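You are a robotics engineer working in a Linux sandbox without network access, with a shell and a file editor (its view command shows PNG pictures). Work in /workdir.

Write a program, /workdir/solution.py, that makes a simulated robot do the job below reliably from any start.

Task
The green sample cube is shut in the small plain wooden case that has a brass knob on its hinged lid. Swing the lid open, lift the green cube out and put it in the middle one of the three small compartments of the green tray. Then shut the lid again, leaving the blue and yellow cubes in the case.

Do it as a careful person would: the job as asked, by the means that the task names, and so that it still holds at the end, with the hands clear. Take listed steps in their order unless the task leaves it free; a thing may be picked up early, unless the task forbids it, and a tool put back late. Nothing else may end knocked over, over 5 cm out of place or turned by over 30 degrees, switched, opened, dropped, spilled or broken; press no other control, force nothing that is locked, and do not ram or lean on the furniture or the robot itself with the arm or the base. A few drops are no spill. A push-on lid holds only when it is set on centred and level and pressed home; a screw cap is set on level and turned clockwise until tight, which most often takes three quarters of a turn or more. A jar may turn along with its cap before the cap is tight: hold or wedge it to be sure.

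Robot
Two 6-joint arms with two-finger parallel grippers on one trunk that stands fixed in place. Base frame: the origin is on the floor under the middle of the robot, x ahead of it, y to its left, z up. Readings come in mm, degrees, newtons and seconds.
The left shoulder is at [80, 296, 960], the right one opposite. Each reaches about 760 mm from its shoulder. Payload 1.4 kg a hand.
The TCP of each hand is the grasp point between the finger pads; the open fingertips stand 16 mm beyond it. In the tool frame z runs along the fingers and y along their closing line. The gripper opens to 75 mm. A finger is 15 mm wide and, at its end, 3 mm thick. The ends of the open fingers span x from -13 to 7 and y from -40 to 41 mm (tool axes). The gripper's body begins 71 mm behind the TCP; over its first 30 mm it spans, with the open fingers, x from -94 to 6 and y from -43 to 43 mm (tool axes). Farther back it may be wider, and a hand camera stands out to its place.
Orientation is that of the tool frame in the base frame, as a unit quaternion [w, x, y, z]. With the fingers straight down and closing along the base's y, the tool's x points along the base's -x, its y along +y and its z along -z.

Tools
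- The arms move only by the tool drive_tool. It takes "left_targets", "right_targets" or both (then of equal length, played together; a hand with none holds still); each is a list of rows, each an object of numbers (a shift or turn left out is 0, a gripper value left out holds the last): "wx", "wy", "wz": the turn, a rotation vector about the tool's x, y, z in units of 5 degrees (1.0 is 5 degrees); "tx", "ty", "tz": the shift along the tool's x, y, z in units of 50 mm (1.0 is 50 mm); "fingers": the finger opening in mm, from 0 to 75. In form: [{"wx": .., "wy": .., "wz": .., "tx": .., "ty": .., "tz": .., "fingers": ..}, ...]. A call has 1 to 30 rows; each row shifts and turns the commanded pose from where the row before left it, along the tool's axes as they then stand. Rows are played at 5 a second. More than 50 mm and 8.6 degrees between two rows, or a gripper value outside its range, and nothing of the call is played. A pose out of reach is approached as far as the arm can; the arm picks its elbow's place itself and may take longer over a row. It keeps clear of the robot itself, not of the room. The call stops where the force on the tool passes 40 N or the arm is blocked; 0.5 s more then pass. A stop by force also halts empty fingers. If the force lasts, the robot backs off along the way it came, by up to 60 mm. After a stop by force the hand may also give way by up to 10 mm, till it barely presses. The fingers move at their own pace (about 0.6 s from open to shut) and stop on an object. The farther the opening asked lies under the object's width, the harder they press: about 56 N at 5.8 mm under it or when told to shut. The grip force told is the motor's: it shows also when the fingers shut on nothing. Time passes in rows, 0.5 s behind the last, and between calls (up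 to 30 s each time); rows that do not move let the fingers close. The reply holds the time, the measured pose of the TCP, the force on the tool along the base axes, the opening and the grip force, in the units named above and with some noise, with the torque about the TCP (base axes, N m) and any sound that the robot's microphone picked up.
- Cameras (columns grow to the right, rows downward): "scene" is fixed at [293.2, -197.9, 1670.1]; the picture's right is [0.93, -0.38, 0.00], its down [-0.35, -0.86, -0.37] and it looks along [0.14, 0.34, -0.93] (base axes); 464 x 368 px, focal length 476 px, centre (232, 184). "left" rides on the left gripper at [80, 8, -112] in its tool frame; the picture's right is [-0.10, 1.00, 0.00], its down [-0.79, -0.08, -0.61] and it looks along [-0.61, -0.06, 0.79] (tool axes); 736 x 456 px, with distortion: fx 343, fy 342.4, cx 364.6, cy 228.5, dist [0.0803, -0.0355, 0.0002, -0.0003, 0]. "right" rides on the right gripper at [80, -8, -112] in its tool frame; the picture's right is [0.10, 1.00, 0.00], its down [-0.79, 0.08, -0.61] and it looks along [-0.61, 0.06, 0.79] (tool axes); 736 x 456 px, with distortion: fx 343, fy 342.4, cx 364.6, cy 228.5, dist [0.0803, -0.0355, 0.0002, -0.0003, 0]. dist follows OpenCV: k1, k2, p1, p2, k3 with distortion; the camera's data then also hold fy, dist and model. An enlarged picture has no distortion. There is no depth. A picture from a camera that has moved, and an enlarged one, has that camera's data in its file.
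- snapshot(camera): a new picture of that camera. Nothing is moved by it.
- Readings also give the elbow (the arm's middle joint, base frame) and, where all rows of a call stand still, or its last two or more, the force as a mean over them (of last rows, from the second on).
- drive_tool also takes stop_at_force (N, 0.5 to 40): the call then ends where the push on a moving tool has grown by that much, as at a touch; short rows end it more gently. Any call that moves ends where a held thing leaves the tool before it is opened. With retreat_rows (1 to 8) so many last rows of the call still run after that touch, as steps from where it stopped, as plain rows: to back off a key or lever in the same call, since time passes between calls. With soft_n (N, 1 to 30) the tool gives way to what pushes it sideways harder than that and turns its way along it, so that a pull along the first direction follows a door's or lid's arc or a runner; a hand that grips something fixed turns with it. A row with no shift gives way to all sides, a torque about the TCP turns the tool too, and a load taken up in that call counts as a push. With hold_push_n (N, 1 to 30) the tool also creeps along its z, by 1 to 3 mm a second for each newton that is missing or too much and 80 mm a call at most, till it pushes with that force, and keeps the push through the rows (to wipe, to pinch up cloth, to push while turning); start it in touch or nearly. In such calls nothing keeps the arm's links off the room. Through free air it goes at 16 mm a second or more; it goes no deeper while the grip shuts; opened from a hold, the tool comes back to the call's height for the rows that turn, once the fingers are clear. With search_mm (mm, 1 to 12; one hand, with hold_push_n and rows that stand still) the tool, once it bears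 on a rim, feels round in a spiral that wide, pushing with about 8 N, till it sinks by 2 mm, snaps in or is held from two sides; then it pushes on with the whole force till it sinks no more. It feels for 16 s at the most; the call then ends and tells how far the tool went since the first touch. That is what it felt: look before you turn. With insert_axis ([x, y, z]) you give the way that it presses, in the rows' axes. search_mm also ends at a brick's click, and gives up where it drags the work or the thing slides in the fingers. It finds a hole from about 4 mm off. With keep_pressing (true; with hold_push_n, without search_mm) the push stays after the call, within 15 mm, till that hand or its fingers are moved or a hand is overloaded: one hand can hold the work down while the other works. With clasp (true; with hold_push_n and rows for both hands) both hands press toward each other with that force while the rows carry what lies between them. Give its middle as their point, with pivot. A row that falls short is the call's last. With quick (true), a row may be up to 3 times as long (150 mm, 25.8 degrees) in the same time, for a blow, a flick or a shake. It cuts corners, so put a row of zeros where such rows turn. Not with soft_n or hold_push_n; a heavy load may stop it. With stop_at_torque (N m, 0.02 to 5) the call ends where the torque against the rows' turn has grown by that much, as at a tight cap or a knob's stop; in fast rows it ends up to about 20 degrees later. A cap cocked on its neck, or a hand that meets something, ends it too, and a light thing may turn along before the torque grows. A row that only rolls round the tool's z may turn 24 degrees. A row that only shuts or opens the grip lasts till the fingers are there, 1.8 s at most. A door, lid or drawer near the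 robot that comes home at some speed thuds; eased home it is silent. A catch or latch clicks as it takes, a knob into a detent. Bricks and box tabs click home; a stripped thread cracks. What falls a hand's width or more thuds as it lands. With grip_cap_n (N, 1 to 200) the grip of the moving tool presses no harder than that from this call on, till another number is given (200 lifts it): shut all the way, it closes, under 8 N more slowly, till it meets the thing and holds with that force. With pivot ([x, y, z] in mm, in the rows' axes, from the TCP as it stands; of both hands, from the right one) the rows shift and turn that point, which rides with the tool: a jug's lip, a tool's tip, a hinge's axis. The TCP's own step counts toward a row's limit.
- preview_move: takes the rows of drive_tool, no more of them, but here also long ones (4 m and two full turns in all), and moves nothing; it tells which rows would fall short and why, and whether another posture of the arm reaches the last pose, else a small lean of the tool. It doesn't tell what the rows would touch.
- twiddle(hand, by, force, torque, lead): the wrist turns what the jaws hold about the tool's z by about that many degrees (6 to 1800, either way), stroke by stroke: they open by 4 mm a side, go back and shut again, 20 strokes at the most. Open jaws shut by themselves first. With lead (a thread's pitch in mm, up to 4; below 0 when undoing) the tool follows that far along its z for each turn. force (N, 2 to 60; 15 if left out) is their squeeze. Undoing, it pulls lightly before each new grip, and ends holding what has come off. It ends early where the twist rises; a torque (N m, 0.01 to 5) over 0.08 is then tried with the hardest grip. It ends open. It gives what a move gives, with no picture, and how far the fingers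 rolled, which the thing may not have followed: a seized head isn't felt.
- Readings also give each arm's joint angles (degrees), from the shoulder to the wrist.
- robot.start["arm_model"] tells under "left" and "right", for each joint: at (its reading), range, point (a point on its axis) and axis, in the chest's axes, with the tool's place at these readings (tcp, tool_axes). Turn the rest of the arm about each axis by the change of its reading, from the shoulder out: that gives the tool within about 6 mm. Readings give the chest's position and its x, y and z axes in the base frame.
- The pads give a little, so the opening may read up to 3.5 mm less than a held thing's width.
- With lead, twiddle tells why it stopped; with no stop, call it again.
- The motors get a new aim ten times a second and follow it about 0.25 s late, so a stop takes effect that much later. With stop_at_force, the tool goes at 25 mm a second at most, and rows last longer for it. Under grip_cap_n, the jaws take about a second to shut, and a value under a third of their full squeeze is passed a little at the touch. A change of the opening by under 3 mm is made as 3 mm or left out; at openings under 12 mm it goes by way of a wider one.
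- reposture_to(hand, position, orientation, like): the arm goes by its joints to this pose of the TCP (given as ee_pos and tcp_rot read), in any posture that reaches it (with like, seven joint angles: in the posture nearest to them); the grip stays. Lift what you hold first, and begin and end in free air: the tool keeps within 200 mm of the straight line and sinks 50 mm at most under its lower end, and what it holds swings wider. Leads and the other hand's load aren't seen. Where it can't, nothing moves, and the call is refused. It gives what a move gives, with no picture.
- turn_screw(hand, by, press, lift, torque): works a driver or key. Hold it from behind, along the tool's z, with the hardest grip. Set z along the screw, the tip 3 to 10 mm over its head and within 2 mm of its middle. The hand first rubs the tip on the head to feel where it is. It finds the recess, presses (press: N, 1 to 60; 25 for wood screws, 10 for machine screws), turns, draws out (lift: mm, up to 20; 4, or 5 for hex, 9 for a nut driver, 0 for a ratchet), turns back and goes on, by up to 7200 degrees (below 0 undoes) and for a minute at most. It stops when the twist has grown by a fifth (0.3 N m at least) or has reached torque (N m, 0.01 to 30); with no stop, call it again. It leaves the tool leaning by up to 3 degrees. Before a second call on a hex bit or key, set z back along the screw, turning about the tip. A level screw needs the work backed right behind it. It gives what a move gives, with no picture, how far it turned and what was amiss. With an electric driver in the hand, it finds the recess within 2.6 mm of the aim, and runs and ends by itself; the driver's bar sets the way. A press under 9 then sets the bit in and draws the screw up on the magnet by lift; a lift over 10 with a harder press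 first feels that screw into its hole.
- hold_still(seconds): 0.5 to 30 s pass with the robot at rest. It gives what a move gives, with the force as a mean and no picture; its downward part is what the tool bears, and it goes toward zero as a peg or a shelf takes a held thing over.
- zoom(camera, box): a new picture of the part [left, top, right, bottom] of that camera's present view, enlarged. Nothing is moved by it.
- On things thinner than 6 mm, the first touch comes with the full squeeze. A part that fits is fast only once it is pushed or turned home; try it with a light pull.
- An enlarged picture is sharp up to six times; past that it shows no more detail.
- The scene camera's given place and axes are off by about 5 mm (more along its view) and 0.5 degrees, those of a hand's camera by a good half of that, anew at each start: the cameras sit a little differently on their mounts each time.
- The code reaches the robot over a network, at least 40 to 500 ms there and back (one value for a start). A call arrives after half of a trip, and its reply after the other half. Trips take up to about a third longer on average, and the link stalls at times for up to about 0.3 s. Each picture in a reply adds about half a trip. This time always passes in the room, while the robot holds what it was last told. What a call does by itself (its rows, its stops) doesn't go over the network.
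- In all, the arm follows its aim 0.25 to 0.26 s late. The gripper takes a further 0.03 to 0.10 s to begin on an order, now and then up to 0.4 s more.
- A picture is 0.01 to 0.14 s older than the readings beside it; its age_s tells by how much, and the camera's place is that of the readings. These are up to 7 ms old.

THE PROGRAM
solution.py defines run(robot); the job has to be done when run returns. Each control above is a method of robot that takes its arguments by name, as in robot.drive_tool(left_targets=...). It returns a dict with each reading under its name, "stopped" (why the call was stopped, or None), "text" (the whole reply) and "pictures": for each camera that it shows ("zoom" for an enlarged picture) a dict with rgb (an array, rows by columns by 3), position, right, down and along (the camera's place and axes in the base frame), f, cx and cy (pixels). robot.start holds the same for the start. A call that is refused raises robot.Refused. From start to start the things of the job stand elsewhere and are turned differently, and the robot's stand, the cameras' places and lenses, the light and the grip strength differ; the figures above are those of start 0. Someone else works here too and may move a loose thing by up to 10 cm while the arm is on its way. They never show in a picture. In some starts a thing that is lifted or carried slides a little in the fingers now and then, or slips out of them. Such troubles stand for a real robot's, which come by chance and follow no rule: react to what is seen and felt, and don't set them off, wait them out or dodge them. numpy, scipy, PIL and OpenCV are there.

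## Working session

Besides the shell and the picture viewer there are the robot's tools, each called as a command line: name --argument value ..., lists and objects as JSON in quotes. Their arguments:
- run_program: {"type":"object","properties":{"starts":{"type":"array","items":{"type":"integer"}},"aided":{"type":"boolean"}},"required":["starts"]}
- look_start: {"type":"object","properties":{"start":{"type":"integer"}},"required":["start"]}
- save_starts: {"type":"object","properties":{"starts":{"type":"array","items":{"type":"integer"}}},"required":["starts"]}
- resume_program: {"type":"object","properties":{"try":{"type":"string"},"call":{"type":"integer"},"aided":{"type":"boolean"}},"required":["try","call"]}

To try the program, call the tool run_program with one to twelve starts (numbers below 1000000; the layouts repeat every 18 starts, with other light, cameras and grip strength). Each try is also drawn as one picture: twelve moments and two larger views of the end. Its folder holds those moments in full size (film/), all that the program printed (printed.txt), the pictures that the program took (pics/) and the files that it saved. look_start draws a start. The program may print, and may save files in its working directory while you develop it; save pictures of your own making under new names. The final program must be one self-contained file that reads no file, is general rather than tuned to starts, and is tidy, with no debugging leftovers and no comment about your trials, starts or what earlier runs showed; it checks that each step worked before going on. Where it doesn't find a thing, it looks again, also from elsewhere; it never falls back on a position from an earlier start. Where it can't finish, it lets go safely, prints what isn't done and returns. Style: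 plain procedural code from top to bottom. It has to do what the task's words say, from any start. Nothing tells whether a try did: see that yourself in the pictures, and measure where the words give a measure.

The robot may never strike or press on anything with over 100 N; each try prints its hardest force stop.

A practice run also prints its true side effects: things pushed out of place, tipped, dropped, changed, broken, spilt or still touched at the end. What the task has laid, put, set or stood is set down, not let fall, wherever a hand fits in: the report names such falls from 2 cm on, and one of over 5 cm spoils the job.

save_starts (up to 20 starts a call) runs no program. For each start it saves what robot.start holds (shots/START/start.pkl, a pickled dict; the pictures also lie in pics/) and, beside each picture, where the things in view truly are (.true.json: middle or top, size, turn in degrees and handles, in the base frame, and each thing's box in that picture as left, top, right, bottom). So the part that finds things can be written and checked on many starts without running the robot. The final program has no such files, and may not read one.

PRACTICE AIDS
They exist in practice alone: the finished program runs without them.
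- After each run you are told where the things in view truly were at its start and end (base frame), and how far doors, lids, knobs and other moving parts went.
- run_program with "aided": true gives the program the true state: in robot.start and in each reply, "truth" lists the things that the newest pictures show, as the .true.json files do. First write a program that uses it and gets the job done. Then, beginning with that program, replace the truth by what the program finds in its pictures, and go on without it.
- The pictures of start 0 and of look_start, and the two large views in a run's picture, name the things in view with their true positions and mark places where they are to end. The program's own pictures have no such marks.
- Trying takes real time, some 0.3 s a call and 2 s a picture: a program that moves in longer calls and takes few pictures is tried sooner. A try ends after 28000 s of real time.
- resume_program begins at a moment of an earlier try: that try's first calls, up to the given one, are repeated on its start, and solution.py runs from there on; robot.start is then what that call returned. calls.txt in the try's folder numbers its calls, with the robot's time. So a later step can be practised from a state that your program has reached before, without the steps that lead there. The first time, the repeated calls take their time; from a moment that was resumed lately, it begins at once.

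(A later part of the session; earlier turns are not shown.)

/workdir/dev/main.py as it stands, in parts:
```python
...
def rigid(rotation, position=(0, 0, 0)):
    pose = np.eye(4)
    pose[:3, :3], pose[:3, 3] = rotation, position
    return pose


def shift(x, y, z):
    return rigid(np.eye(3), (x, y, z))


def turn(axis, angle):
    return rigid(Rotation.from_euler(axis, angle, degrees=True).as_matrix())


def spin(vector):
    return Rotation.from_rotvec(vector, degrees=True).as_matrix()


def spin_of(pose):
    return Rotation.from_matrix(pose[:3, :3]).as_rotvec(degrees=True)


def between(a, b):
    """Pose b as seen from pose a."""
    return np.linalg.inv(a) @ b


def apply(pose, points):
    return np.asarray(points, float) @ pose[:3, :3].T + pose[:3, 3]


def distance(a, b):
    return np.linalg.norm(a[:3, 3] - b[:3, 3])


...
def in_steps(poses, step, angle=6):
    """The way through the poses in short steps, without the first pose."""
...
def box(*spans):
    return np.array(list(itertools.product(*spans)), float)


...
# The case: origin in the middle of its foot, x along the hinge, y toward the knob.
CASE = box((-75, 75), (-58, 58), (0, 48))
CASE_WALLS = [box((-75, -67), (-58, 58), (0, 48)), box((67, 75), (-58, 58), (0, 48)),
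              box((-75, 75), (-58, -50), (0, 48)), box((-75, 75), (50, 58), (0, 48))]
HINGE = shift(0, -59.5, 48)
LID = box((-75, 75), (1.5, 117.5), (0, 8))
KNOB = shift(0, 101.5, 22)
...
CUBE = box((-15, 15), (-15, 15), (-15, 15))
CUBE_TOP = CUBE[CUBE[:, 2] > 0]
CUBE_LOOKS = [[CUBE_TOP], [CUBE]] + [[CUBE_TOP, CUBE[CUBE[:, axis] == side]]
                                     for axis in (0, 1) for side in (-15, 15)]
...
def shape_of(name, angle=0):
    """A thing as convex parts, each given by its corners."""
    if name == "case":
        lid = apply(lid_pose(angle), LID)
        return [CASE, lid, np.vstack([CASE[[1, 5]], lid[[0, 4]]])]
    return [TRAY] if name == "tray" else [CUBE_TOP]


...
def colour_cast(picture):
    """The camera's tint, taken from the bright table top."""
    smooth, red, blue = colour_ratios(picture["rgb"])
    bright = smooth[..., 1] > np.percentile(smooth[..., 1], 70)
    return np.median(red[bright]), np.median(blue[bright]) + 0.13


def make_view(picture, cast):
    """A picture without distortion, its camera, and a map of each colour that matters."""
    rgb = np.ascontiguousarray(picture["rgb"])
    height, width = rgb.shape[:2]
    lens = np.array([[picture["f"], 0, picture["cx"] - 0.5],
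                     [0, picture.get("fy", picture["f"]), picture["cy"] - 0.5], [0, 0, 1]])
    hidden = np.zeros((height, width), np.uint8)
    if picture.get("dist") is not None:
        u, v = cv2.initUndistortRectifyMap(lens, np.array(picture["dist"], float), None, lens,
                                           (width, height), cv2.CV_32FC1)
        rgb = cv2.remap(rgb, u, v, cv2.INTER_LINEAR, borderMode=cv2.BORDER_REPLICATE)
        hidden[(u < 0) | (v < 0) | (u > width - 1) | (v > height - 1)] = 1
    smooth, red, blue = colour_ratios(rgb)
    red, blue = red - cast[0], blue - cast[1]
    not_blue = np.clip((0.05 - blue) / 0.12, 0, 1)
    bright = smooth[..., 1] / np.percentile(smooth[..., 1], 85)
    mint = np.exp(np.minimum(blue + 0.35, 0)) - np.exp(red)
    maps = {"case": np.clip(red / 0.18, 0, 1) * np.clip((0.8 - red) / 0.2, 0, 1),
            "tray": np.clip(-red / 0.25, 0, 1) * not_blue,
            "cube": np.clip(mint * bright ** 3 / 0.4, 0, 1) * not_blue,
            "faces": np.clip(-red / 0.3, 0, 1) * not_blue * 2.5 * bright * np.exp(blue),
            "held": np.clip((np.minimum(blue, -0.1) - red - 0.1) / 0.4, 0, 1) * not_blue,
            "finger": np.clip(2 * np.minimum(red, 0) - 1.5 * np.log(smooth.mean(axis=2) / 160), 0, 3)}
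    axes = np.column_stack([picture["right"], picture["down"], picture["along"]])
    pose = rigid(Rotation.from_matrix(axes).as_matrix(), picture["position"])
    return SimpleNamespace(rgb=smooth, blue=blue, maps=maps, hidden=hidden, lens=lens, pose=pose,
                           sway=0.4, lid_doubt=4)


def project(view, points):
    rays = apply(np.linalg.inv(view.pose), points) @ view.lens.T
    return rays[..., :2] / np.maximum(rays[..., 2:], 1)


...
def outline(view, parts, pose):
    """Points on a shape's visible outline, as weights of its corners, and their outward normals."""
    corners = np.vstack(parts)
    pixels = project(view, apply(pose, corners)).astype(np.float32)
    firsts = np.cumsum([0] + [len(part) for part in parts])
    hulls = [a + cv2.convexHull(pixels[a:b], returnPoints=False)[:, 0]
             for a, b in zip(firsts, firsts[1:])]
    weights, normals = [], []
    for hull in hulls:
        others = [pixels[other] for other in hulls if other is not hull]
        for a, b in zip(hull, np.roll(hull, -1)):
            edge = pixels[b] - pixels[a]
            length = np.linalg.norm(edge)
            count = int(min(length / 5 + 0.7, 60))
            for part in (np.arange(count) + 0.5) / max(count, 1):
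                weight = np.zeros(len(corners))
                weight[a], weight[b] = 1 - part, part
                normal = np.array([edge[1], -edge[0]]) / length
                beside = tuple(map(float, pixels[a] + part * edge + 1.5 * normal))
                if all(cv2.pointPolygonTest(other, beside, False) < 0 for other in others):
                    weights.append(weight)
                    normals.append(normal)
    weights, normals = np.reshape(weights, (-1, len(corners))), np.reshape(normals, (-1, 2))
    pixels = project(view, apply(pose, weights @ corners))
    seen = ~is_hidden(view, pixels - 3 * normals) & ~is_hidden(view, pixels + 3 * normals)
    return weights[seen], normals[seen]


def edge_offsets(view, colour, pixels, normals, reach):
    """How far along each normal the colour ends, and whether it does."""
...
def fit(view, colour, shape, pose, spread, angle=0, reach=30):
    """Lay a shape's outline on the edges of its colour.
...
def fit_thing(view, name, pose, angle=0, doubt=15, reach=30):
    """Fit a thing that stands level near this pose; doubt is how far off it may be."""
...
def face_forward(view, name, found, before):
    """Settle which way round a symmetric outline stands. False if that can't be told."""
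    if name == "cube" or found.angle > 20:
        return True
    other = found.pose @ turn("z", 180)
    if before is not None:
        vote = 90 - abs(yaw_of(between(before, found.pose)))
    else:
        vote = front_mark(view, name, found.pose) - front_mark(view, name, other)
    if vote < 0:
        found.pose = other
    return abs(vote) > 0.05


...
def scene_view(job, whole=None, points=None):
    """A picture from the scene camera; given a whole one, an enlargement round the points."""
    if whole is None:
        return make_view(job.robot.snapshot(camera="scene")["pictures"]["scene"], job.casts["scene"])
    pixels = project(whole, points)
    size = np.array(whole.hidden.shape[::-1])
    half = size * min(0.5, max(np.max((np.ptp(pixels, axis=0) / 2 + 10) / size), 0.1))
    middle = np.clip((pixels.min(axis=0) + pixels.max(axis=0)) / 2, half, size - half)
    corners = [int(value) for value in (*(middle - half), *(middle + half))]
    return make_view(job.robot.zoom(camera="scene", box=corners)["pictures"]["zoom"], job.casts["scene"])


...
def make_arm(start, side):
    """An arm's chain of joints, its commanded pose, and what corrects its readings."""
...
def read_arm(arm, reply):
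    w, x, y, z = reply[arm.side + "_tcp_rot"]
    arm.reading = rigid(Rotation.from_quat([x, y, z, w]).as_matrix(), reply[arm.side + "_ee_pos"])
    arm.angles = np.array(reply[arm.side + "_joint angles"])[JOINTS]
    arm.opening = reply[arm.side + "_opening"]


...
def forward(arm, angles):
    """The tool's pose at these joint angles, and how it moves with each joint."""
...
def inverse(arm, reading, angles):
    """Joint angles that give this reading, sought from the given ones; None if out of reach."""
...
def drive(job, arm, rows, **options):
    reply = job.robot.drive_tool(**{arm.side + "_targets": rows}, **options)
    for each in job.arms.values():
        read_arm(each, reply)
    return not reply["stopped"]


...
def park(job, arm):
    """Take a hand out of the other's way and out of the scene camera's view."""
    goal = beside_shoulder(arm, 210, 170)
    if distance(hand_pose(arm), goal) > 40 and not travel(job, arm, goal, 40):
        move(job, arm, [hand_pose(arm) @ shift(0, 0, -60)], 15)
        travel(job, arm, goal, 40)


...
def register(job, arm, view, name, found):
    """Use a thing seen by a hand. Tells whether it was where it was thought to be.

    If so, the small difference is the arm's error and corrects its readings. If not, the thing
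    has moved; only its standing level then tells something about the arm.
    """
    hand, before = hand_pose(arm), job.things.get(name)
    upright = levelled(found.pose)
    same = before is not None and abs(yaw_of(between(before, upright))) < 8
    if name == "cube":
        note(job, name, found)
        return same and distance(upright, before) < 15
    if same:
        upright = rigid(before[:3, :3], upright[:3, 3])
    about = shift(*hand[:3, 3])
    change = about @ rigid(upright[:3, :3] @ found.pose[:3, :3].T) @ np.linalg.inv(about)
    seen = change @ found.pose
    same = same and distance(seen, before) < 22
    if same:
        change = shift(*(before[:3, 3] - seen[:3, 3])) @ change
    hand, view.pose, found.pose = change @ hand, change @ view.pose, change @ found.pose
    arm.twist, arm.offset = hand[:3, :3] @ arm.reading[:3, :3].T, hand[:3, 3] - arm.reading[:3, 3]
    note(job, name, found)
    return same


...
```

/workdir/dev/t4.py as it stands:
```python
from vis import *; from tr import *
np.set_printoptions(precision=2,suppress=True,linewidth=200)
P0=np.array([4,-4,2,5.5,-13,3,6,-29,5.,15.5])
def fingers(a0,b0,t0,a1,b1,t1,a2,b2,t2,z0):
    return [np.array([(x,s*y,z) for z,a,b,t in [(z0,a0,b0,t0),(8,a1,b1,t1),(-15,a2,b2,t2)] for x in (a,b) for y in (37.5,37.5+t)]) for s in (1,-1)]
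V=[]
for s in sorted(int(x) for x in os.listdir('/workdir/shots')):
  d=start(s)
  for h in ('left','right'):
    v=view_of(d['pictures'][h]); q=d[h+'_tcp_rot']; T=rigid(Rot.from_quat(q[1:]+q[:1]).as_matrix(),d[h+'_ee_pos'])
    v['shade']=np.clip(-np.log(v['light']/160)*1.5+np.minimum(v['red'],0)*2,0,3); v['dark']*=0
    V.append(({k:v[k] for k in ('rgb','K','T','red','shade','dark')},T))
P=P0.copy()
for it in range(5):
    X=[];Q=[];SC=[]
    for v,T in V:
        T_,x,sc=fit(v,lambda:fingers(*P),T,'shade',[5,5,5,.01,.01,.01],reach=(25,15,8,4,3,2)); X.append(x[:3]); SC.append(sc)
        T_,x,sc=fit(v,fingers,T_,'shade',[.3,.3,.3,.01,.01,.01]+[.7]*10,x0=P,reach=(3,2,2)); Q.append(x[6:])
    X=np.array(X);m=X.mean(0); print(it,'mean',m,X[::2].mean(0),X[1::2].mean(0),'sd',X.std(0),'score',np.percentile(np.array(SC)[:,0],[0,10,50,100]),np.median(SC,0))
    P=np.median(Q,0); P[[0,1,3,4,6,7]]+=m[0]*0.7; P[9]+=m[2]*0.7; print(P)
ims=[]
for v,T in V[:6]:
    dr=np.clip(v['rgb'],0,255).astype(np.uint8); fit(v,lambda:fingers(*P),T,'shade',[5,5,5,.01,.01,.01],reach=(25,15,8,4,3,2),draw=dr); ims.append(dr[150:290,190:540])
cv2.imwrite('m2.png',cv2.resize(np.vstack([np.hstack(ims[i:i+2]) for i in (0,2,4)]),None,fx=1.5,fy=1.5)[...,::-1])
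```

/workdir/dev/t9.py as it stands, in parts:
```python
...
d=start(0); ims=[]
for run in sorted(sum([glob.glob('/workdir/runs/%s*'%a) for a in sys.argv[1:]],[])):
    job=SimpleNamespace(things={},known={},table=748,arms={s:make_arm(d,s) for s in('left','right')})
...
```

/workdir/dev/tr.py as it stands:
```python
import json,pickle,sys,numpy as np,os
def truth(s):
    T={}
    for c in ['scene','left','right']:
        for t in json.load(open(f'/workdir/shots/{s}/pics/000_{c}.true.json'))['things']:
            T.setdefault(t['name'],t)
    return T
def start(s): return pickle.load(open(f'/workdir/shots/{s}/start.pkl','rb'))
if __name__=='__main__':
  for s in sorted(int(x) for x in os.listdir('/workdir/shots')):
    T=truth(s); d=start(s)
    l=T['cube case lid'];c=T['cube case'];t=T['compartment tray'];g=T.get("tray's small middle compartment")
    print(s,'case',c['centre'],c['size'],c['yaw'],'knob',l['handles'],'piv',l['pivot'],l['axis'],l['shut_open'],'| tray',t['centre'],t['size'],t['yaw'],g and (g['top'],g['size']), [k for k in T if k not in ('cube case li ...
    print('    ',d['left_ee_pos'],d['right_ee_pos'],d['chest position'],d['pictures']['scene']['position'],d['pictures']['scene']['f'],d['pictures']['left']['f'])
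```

View /tmp/m.png

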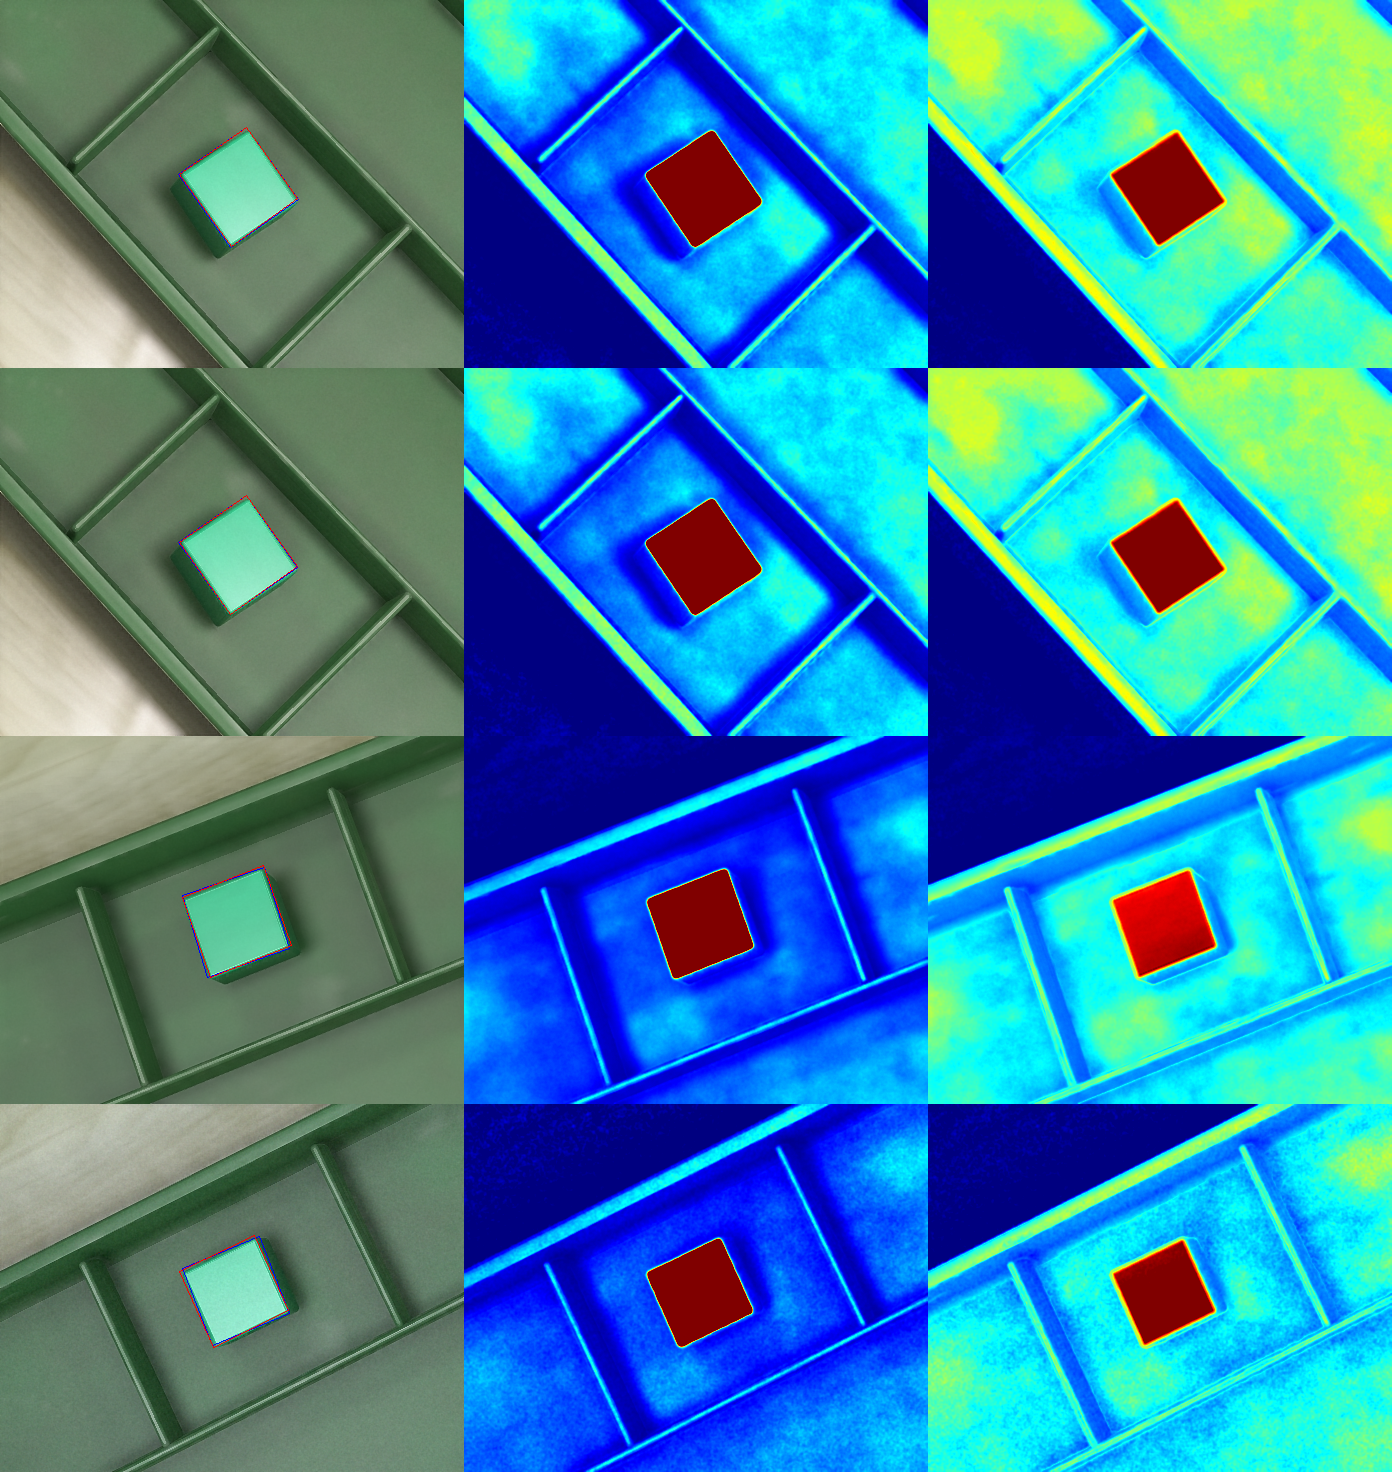

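```bash
cd /workdir; python - <<'E'
s=open('dev/main.py').read()
def rep(a,b,n=1):
    global s
    assert s.count(a)>=1,a
    s=s.replace(a,b)
rep("CUBE_TOP = CUBE[CUBE[:, 2] > 0]\n","CUBE_TOP = box((-14.6, 14.6), (-14.6, 14.6), (14.8,))\n")
rep('''"""The camera's tint, taken from the bright table top."""''','''"""The camera's tint and its level of white, taken from the bright table top."""''')
rep("return np.median(red[bright]), np.median(blue[bright]) + 0.13","return np.median(red[bright]), np.median(blue[bright]) + 0.13, np.median(smooth[bright, 1])")
rep("bright = smooth[..., 1] / np.percentile(smooth[..., 1], 85)\n","bright = smooth[..., 1] / cast[2]\n")
rep("count = int(min(length / 5 + 0.7, 60))","count = int(np.clip(length / 5 + 0.7, 3 * (length > 6), 60))")
rep("/ size), 0.1))","/ size), 0.16))")
rep("""    same = same and distance(seen, before) < 22
    if same:
        change = shift(*(before[:3, 3] - seen[:3, 3])) @ change
""","""    if before is not None:
        error = before[:3, 3] - seen[:3, 3]
        same = same and np.linalg.norm(error[:2]) < 26
        if not same:
            error[:2] *= 10 / max(np.linalg.norm(error[:2]), 10)
        change = shift(*error) @ change
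""")
rep("""    If so, the small difference is the arm's error and corrects its readings. If not, the thing
    has moved; only its standing level then tells something about the arm.
""","""    The thing stands level on the table, so a difference in height or lean is the arm's error and
    corrects its readings. So does a small shift; most of a large one means that the thing moved.
""")
open('dev/main.py','w').write(s)
E
cd dev; python t9.py 010 011; cat > t10.py <<'E'
# replay hand sightings
import main; from main import *; from ld import pic; import sys,glob,pickle
np.set_printoptions(precision=1,suppress=True,linewidth=220)
def load(run):
    for r in pickle.load(open(run+'/recs.pkl','rb')):
        p=dict(r['meta'],rgb=cv2.imdecode(r['png'],1)); v=make_view(p,colour_cast(pic(run,'000_'+r['side'])))
        v.pose=r['pose']; v.hidden=np.unpackbits(r['hidden']).reshape(v.hidden.shape); v.sway=3; v.lid_doubt=r['lid_doubt']
        yield r,v
if __name__=='__main__':
  S={}; ims=[]
  for run in sorted(sum([glob.glob('/workdir/runs/%s*'%a) for a in sys.argv[2:]],[])):
    for r,v in load(run):
        name=r['name']
        if name not in r['things']: continue
        f=max([fit_thing(v,name,r['things'][name],r['lid'] if name=='case' else 0,d,k) for d,k in((6,20),(15,45))],key=lambda e:e.share)
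        key=name+('' if name!='case' else '%d'%(round(r['lid']/25)*25)); S.setdefault(key,[]).append((f.share,f.count))
        if f.share<float(sys.argv[1]):
            print(run[-12:],r['t'],key,'%.2f'%f.share,f.count)
            im=np.uint8(np.clip(v.rgb-4,0,255))[...,::-1].copy(); parts=shape_of(name,f.angle); w,n=outline(v,parts,f.pose); px=project(v,apply(f.pose,w@np.vstack(parts)))
            o,fo=edge_offsets(v,name if name!='cube' else 'faces',px,n,3)
            for q,a,b in zip(px,o,fo): cv2.circle(im,tuple(np.int32(q.round())),2,(0,255,0) if b and abs(a)<1.5 else (0,0,255) if b else (255,0,0),-1)
            ims.append((f.share,im))
  for k in sorted(S): a=np.array(S[k]); print(k,len(a),'share min %.2f med %.2f count min %d'%(a[:,0].min(),np.median(a[:,0]),a[:,1].min()))
  ims=[i for _,i in sorted(ims,key=lambda x:x[0])[:8]]
  if len(ims)%2: ims.append(ims[0]*0)
  if ims: cv2.imwrite('/tmp/m.png',np.vstack([np.hstack(ims[i:i+2]) for i in range(0,len(ims),2)]))
E
python t10.py 0.77 011
```

```text
/011_start10 121.6 case50 0.72 108
/011_start12 40.4 case75 0.76 119
/011_start12 142.1 case50 0.73 109
/011_start13 35.2 case75 0.76 118
/011_start14 102.3 case100 0.77 102
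/011_start14 120.7 case50 0.70 106
/011_start15 30.1 case50 0.74 114
/011_start15 33.4 case75 0.76 119
/011_start16 28.8 case75 0.75 115
/011_start17 126.3 case100 0.74 112
/011_start17 155.8 case100 0.77 117
/011_start17 169.8 case100 0.76 115
s/011_start3 120.3 case50 0.76 122
s/011_start9 66.8 case100 0.71 92
case0 54 share min 0.82 med 0.94 count min 88
case100 91 share min 0.71 med 0.89 count min 84
case25 23 share min 0.82 med 0.91 count min 119
case50 23 share min 0.70 med 0.87 count min 106
case75 23 share min 0.75 med 0.82 count min 115
cube 22 share min 0.97 med 1.00 count min 27
tray 24 share min 0.90 med 0.99 count min 116
```

View /tmp/m.png

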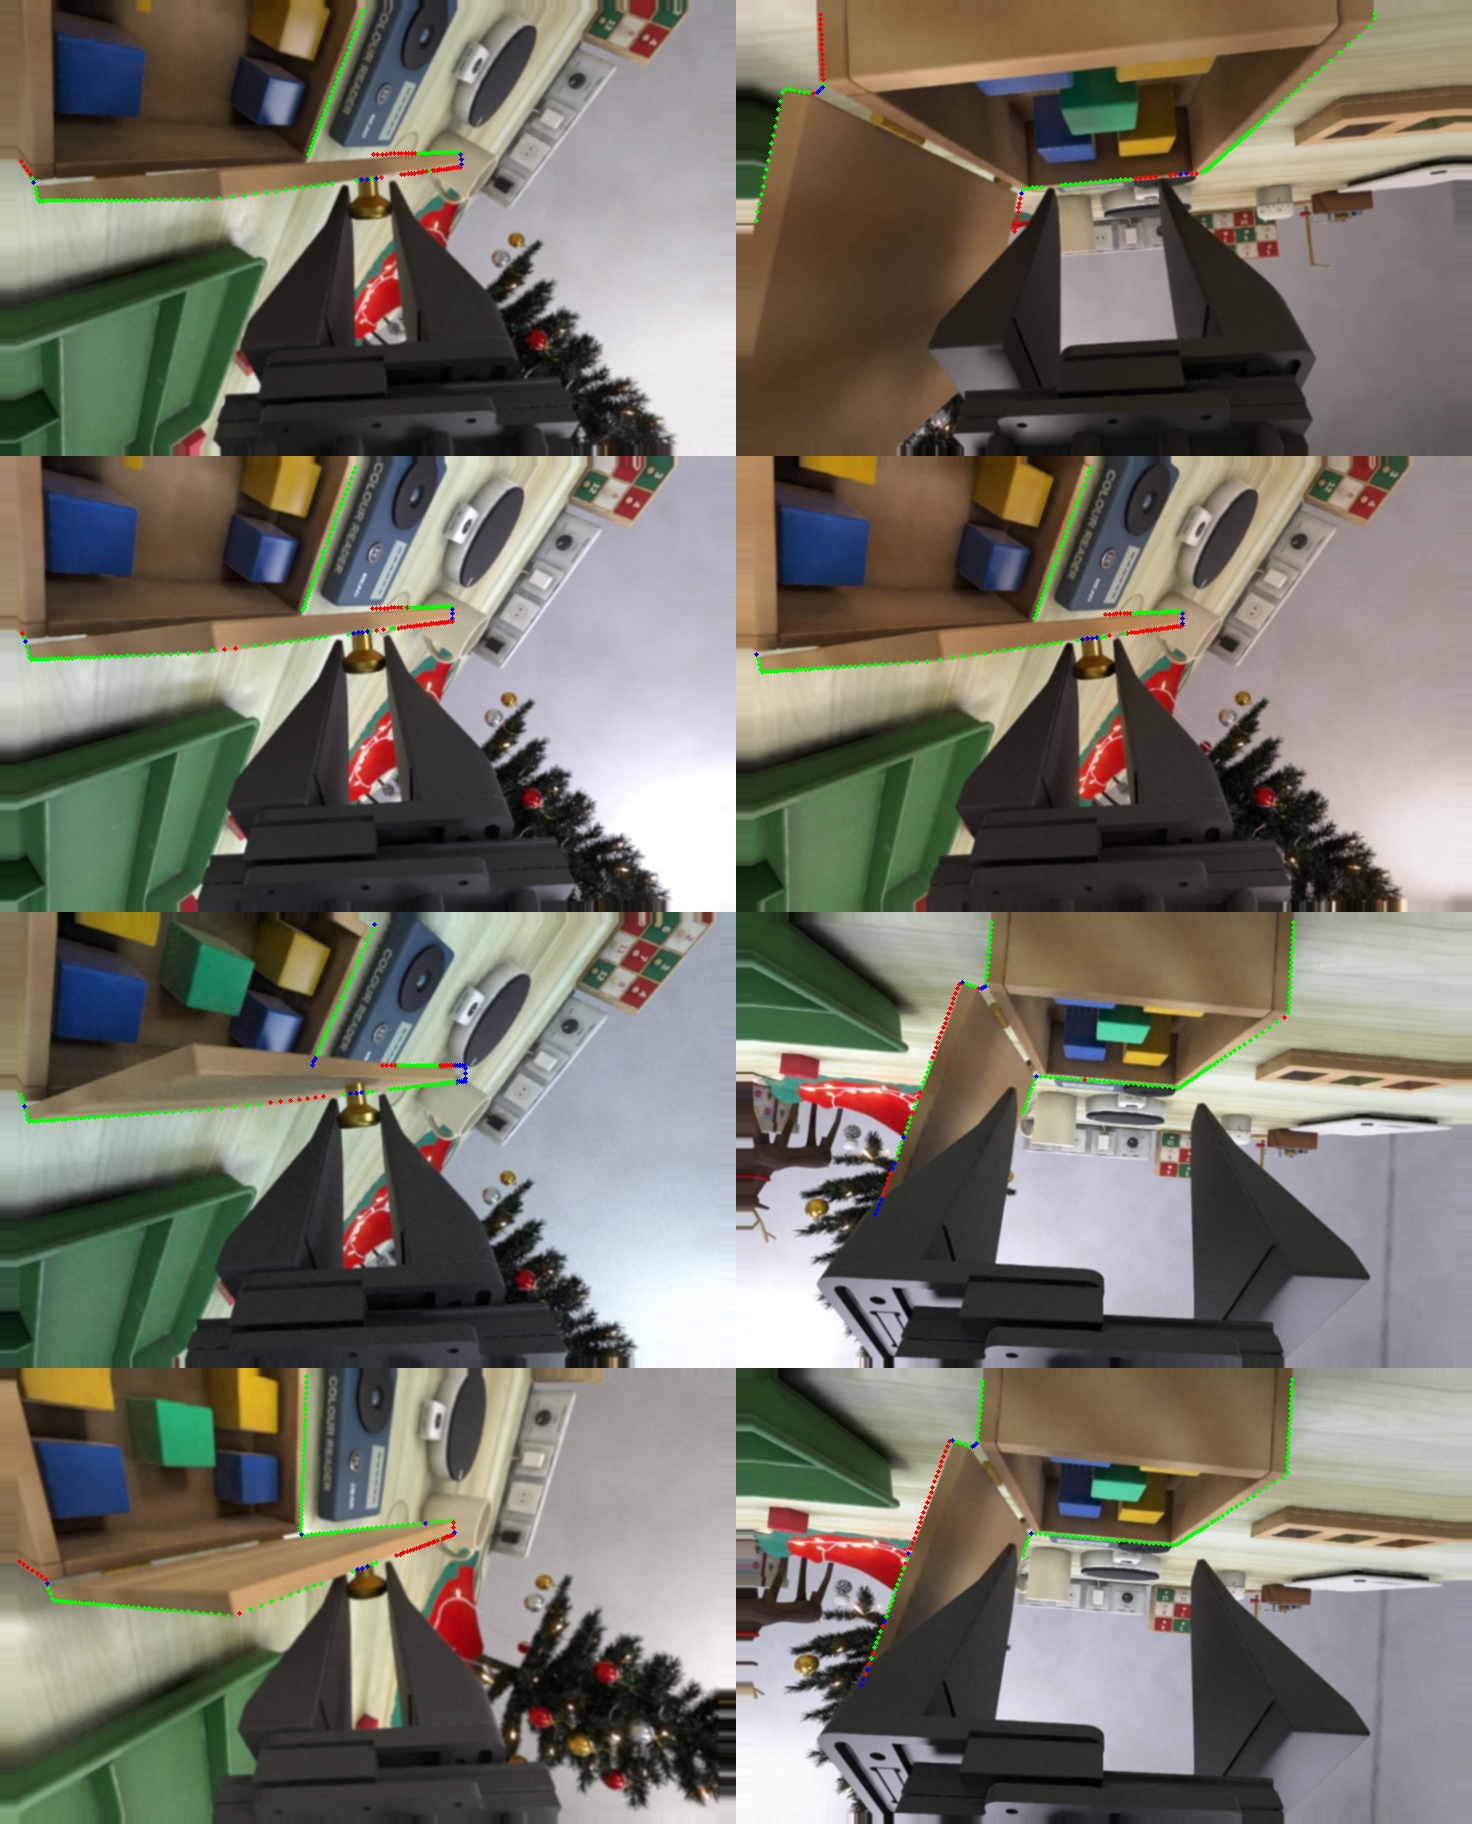

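```bash
cd /workdir/dev; cat > t11.py <<'E'
import main; from t10 import *
names='bx by0 by1 bz lx ly0 ly1 lz0 lz1 hy hz'.split()
P=np.array([75,-58,58,48,75,1.5,117.5,0,8,-59.5,48.])
def shp(P,a):
    B=box((-P[0],P[0]),(P[1],P[2]),(0,P[3])); L=apply(shift(0,P[9],P[10])@turn('x',a),box((-P[4],P[4]),(P[5],P[6]),(P[7],P[8])))
    return [B,L,np.vstack([B[[1,5]],L[[0,4]]])]
D=[]
for run in sorted(glob.glob('/workdir/runs/011*'))[:9]:
    for r,v in load(run):
        if r['name']=='case':
            v.maps={'case':v.maps['case']}; D.append([v,r['things']['case'],r['lid']])
P0=P.copy()
for it in range(3):
    H=np.diag(1/np.array([.01,.01,1,1,1,1,1,1,1,1,1.])**2*4); g=-H@(P-P0); sh=[]
    for d in D:
        v,pose,a=d; shut=a<2
        f=fit(v,'case',(lambda l:shp(P,0)) if shut else (lambda l:shp(P,l)),pose,[8,8,8,3,3,6,3],a,20 if it==0 else 8); d[1]=f.pose; d[2]=a=0 if shut else f.angle; sh.append(f.share)
        w,n=outline(v,shp(P,a),f.pose)
        def px(x,Q): return (project(v,apply(f.pose@rigid(spin(x[3:6]),x[:3]),w@np.vstack(shp(Q,0 if shut else a+x[6]))))*n).sum(1)
        p0=px(np.zeros(7),P); o,fo=edge_offsets(v,'case',project(v,apply(f.pose,w@np.vstack(shp(P,a)))),n,3)
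        A=np.column_stack([(px(.01*u,P)-p0)/.01 for u in np.eye(7)]); B=np.column_stack([(px(np.zeros(7),P+.01*u)-p0)/.01 for u in np.eye(len(P))])
        W=fo/(1+(o/1.5)**2)**2
        AA=A.T@(W[:,None]*A)+np.eye(7)*.02; AB=A.T@(W[:,None]*B)
        H+=B.T@(W[:,None]*B)-AB.T@np.linalg.solve(AA,AB); g+=B.T@(W*o)-AB.T@np.linalg.solve(AA,A.T@(W*o))
    P=P+np.linalg.solve(H,g); print(np.percentile(sh,[0,10,50]).round(2).tolist(),dict(zip(names,P.round(2).tolist())))
E
python t11.py
```

```text
[0.07, 0.75, 0.9] {'bx': 75.0, 'by0': -58.0, 'by1': 57.95, 'bz': 48.0, 'lx': 74.89, 'ly0': 1.67, 'ly1': 117.74, 'lz0': 0.03, 'lz1': 7.17, 'hy': -59.75, 'hz': 47.68}
[0.09, 0.86, 0.94] {'bx': 75.0, 'by0': -58.0, 'by1': 57.88, 'bz': 47.85, 'lx': 74.9, 'ly0': 1.64, 'ly1': 117.79, 'lz0': 0.25, 'lz1': 6.73, 'hy': -59.74, 'hz': 47.72}
[0.09, 0.86, 0.95] {'bx': 75.0, 'by0': -58.0, 'by1': 57.83, 'bz': 47.73, 'lx': 74.91, 'ly0': 1.53, 'ly1': 117.75, 'lz0': 0.43, 'lz1': 6.52, 'hy': -59.7, 'hz': 47.81}
```

```bash
cd /workdir; python - <<'E'
s=open('dev/main.py').read()
def rep(a,b,n=1):
    global s
    assert s.count(a)>=1,a
    s=s.replace(a,b)
rep("CASE = box((-75, 75), (-58, 58), (0, 48))","CASE = box((-75, 75), (-58, 58), (0, 47.8))")
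rep("HINGE = shift(0, -59.5, 48)","HINGE = shift(0, -59.7, 47.8)")
rep("LID = box((-75, 75), (1.5, 117.5), (0, 8))","LID = box((-75, 75), (1.6, 117.7), (0.3, 6.7))")
open('dev/main.py','w').write(s)
open('solution.py','w').write(s+'''
np.set_printoptions(precision=2,suppress=True,linewidth=200)
def run(robot):
    start = robot.start
    job = SimpleNamespace(robot=robot, things={}, known={}, table=None, lid=0, arms={side: make_arm(start, side) for side in ("left", "right")})
    for a in job.arms.values(): park(job,a)
    arm=job.arms['left']
    def bias(tag):
        q0=inverse(arm,arm.command,arm.angles); L=[]
        for sg in (1,-1,1,-1):
            for q in (q0+sg*3,q0):
                rows=[]; c=arm.command
                for p in in_steps([c,forward(arm,q)[0]],10):
                    ch,c=between(c,p),p; rows.append(dict(zip(("tx","ty","tz","wx","wy","wz"),map(float,[*(ch[:3,3]/50),*(spin_of(ch)/5)]))))
                drive(job,arm,rows); arm.command=c
            L.append(q0-inverse(arm,arm.reading,arm.angles))
        print(tag,'bias',np.mean(L,0),'half',(L[1]-L[0])/2)
    bias('start')
    r=robot.drive_tool(left_targets=[{'tx':-0.5}]*4,stop_at_force=0.6); read_arm(arm,r); print(r['stopped']); arm.command=arm.reading
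    bias('after stop')
    x,y,z,w=Rotation.from_matrix(arm.command[:3,:3]).as_quat()
    r2=robot.reposture_to(hand='left',position=arm.command[:3,3].tolist(),orientation=[w,x,y,z],like=r['left_joint angles']); read_arm(arm,r2); print(r2['stopped'],r2['t'],arm.reading[:3,3]-arm.command[:3,3],r2['text'][:200])
    bias('after reposture')
    r=robot.drive_tool(left_targets=[{'tx':0.5}]*4,stop_at_force=0.6); read_arm(arm,r); print(r['stopped']); arm.command=arm.reading
    bias('after stop')
    x,y,z,w=Rotation.from_matrix(arm.command[:3,:3]).as_quat()
    r2=robot.reposture_to(hand='left',position=arm.command[:3,3].tolist(),orientation=[w,x,y,z],like=r['left_joint angles']); read_arm(arm,r2); print(r2['stopped'],r2['t'],arm.reading[:3,3]-arm.command[:3,3])
    bias('after reposture')
''')
E
```

```text
(no output)
```

run_program --starts '[2]' --aided true

```text
start 2: the program ran to its end; ended at 68 s after 46 calls; force stops 0; side effects: none; picture: runs/012_start2/film.png
truly, at the start (base frame, mm): cube case lid middle [590.0, 171.0, 802.0], turned to -0.0 degrees (shut 0.0, open 105.0); tray's small middle compartment top [487.0, -150.0, 754.0], turned -90.0 degrees; cube case middle [590.0, 170.0, 774.0], turned 180.0 degrees; compartment tray middle [560.0, -150.0, 767.0], turned -90.0 degrees
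truly, at the end (base frame, mm): cube case lid middle [590.0, 171.0, 802.0], turned to -0.0 degrees (shut 0.0, open 105.0); tray's small middle compartment top [487.0, -150.0, 754.0], turned -90.0 degrees
truly, parts that move: cube case lid turns from 0 (shut) to 105 (open) degrees: -0 at the start, -0 to -0 on the way, -0 at the end
start bias [-0.   -0.01 -0.07 -0.01 -0.12 -0.04] half [0.23 0.41 0.57 0.15 0.51 0.48]
stopped in row 1 (left hand): the force on the tool changed by as much as was asked; the commanded pose now lies on the row's line, as far along as the tool got
after stop bias [ 0.19  0.22 -0.04 -0.   -0.07  0.16] half [0.25 0.44 0.46 0.23 0.32 0.57]
None 30.6 [0.9 0.9 3.2] t: 30.6
left_ee_pos: [273.2, 473.1, 1012.7]
left_tcp_rot: [0.1, 0.004, 0.995, 0.004]
left_wrist_force: [-1.3, 0.8, 1.8]
left_moment: [-0.04, -0.04, -0.06]
left_opening: 75.1
left_grasp_force: 0.1
left
after reposture bias [-0.02 -0.05 -0.17 -0.01 -0.03 -0.07] half [0.37 0.45 0.54 0.27 0.34 0.5 ]
stopped in row 1 (left hand): the force on the tool changed by as much as was asked; the commanded pose now lies on the row's line, as far along as the tool got
after stop bias [-0.14 -0.12  0.82 -0.51 -0.16 -0.05] half [ 0.37  0.67 -0.12  0.47  0.29  0.29]
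None 56.1 [-0.3  0.9  1.9]
after reposture bias [ 0.08 -0.16  0.2  -0.19  0.    0.14] half [0.42 0.37 0.5  0.31 0.37 0.38]
```

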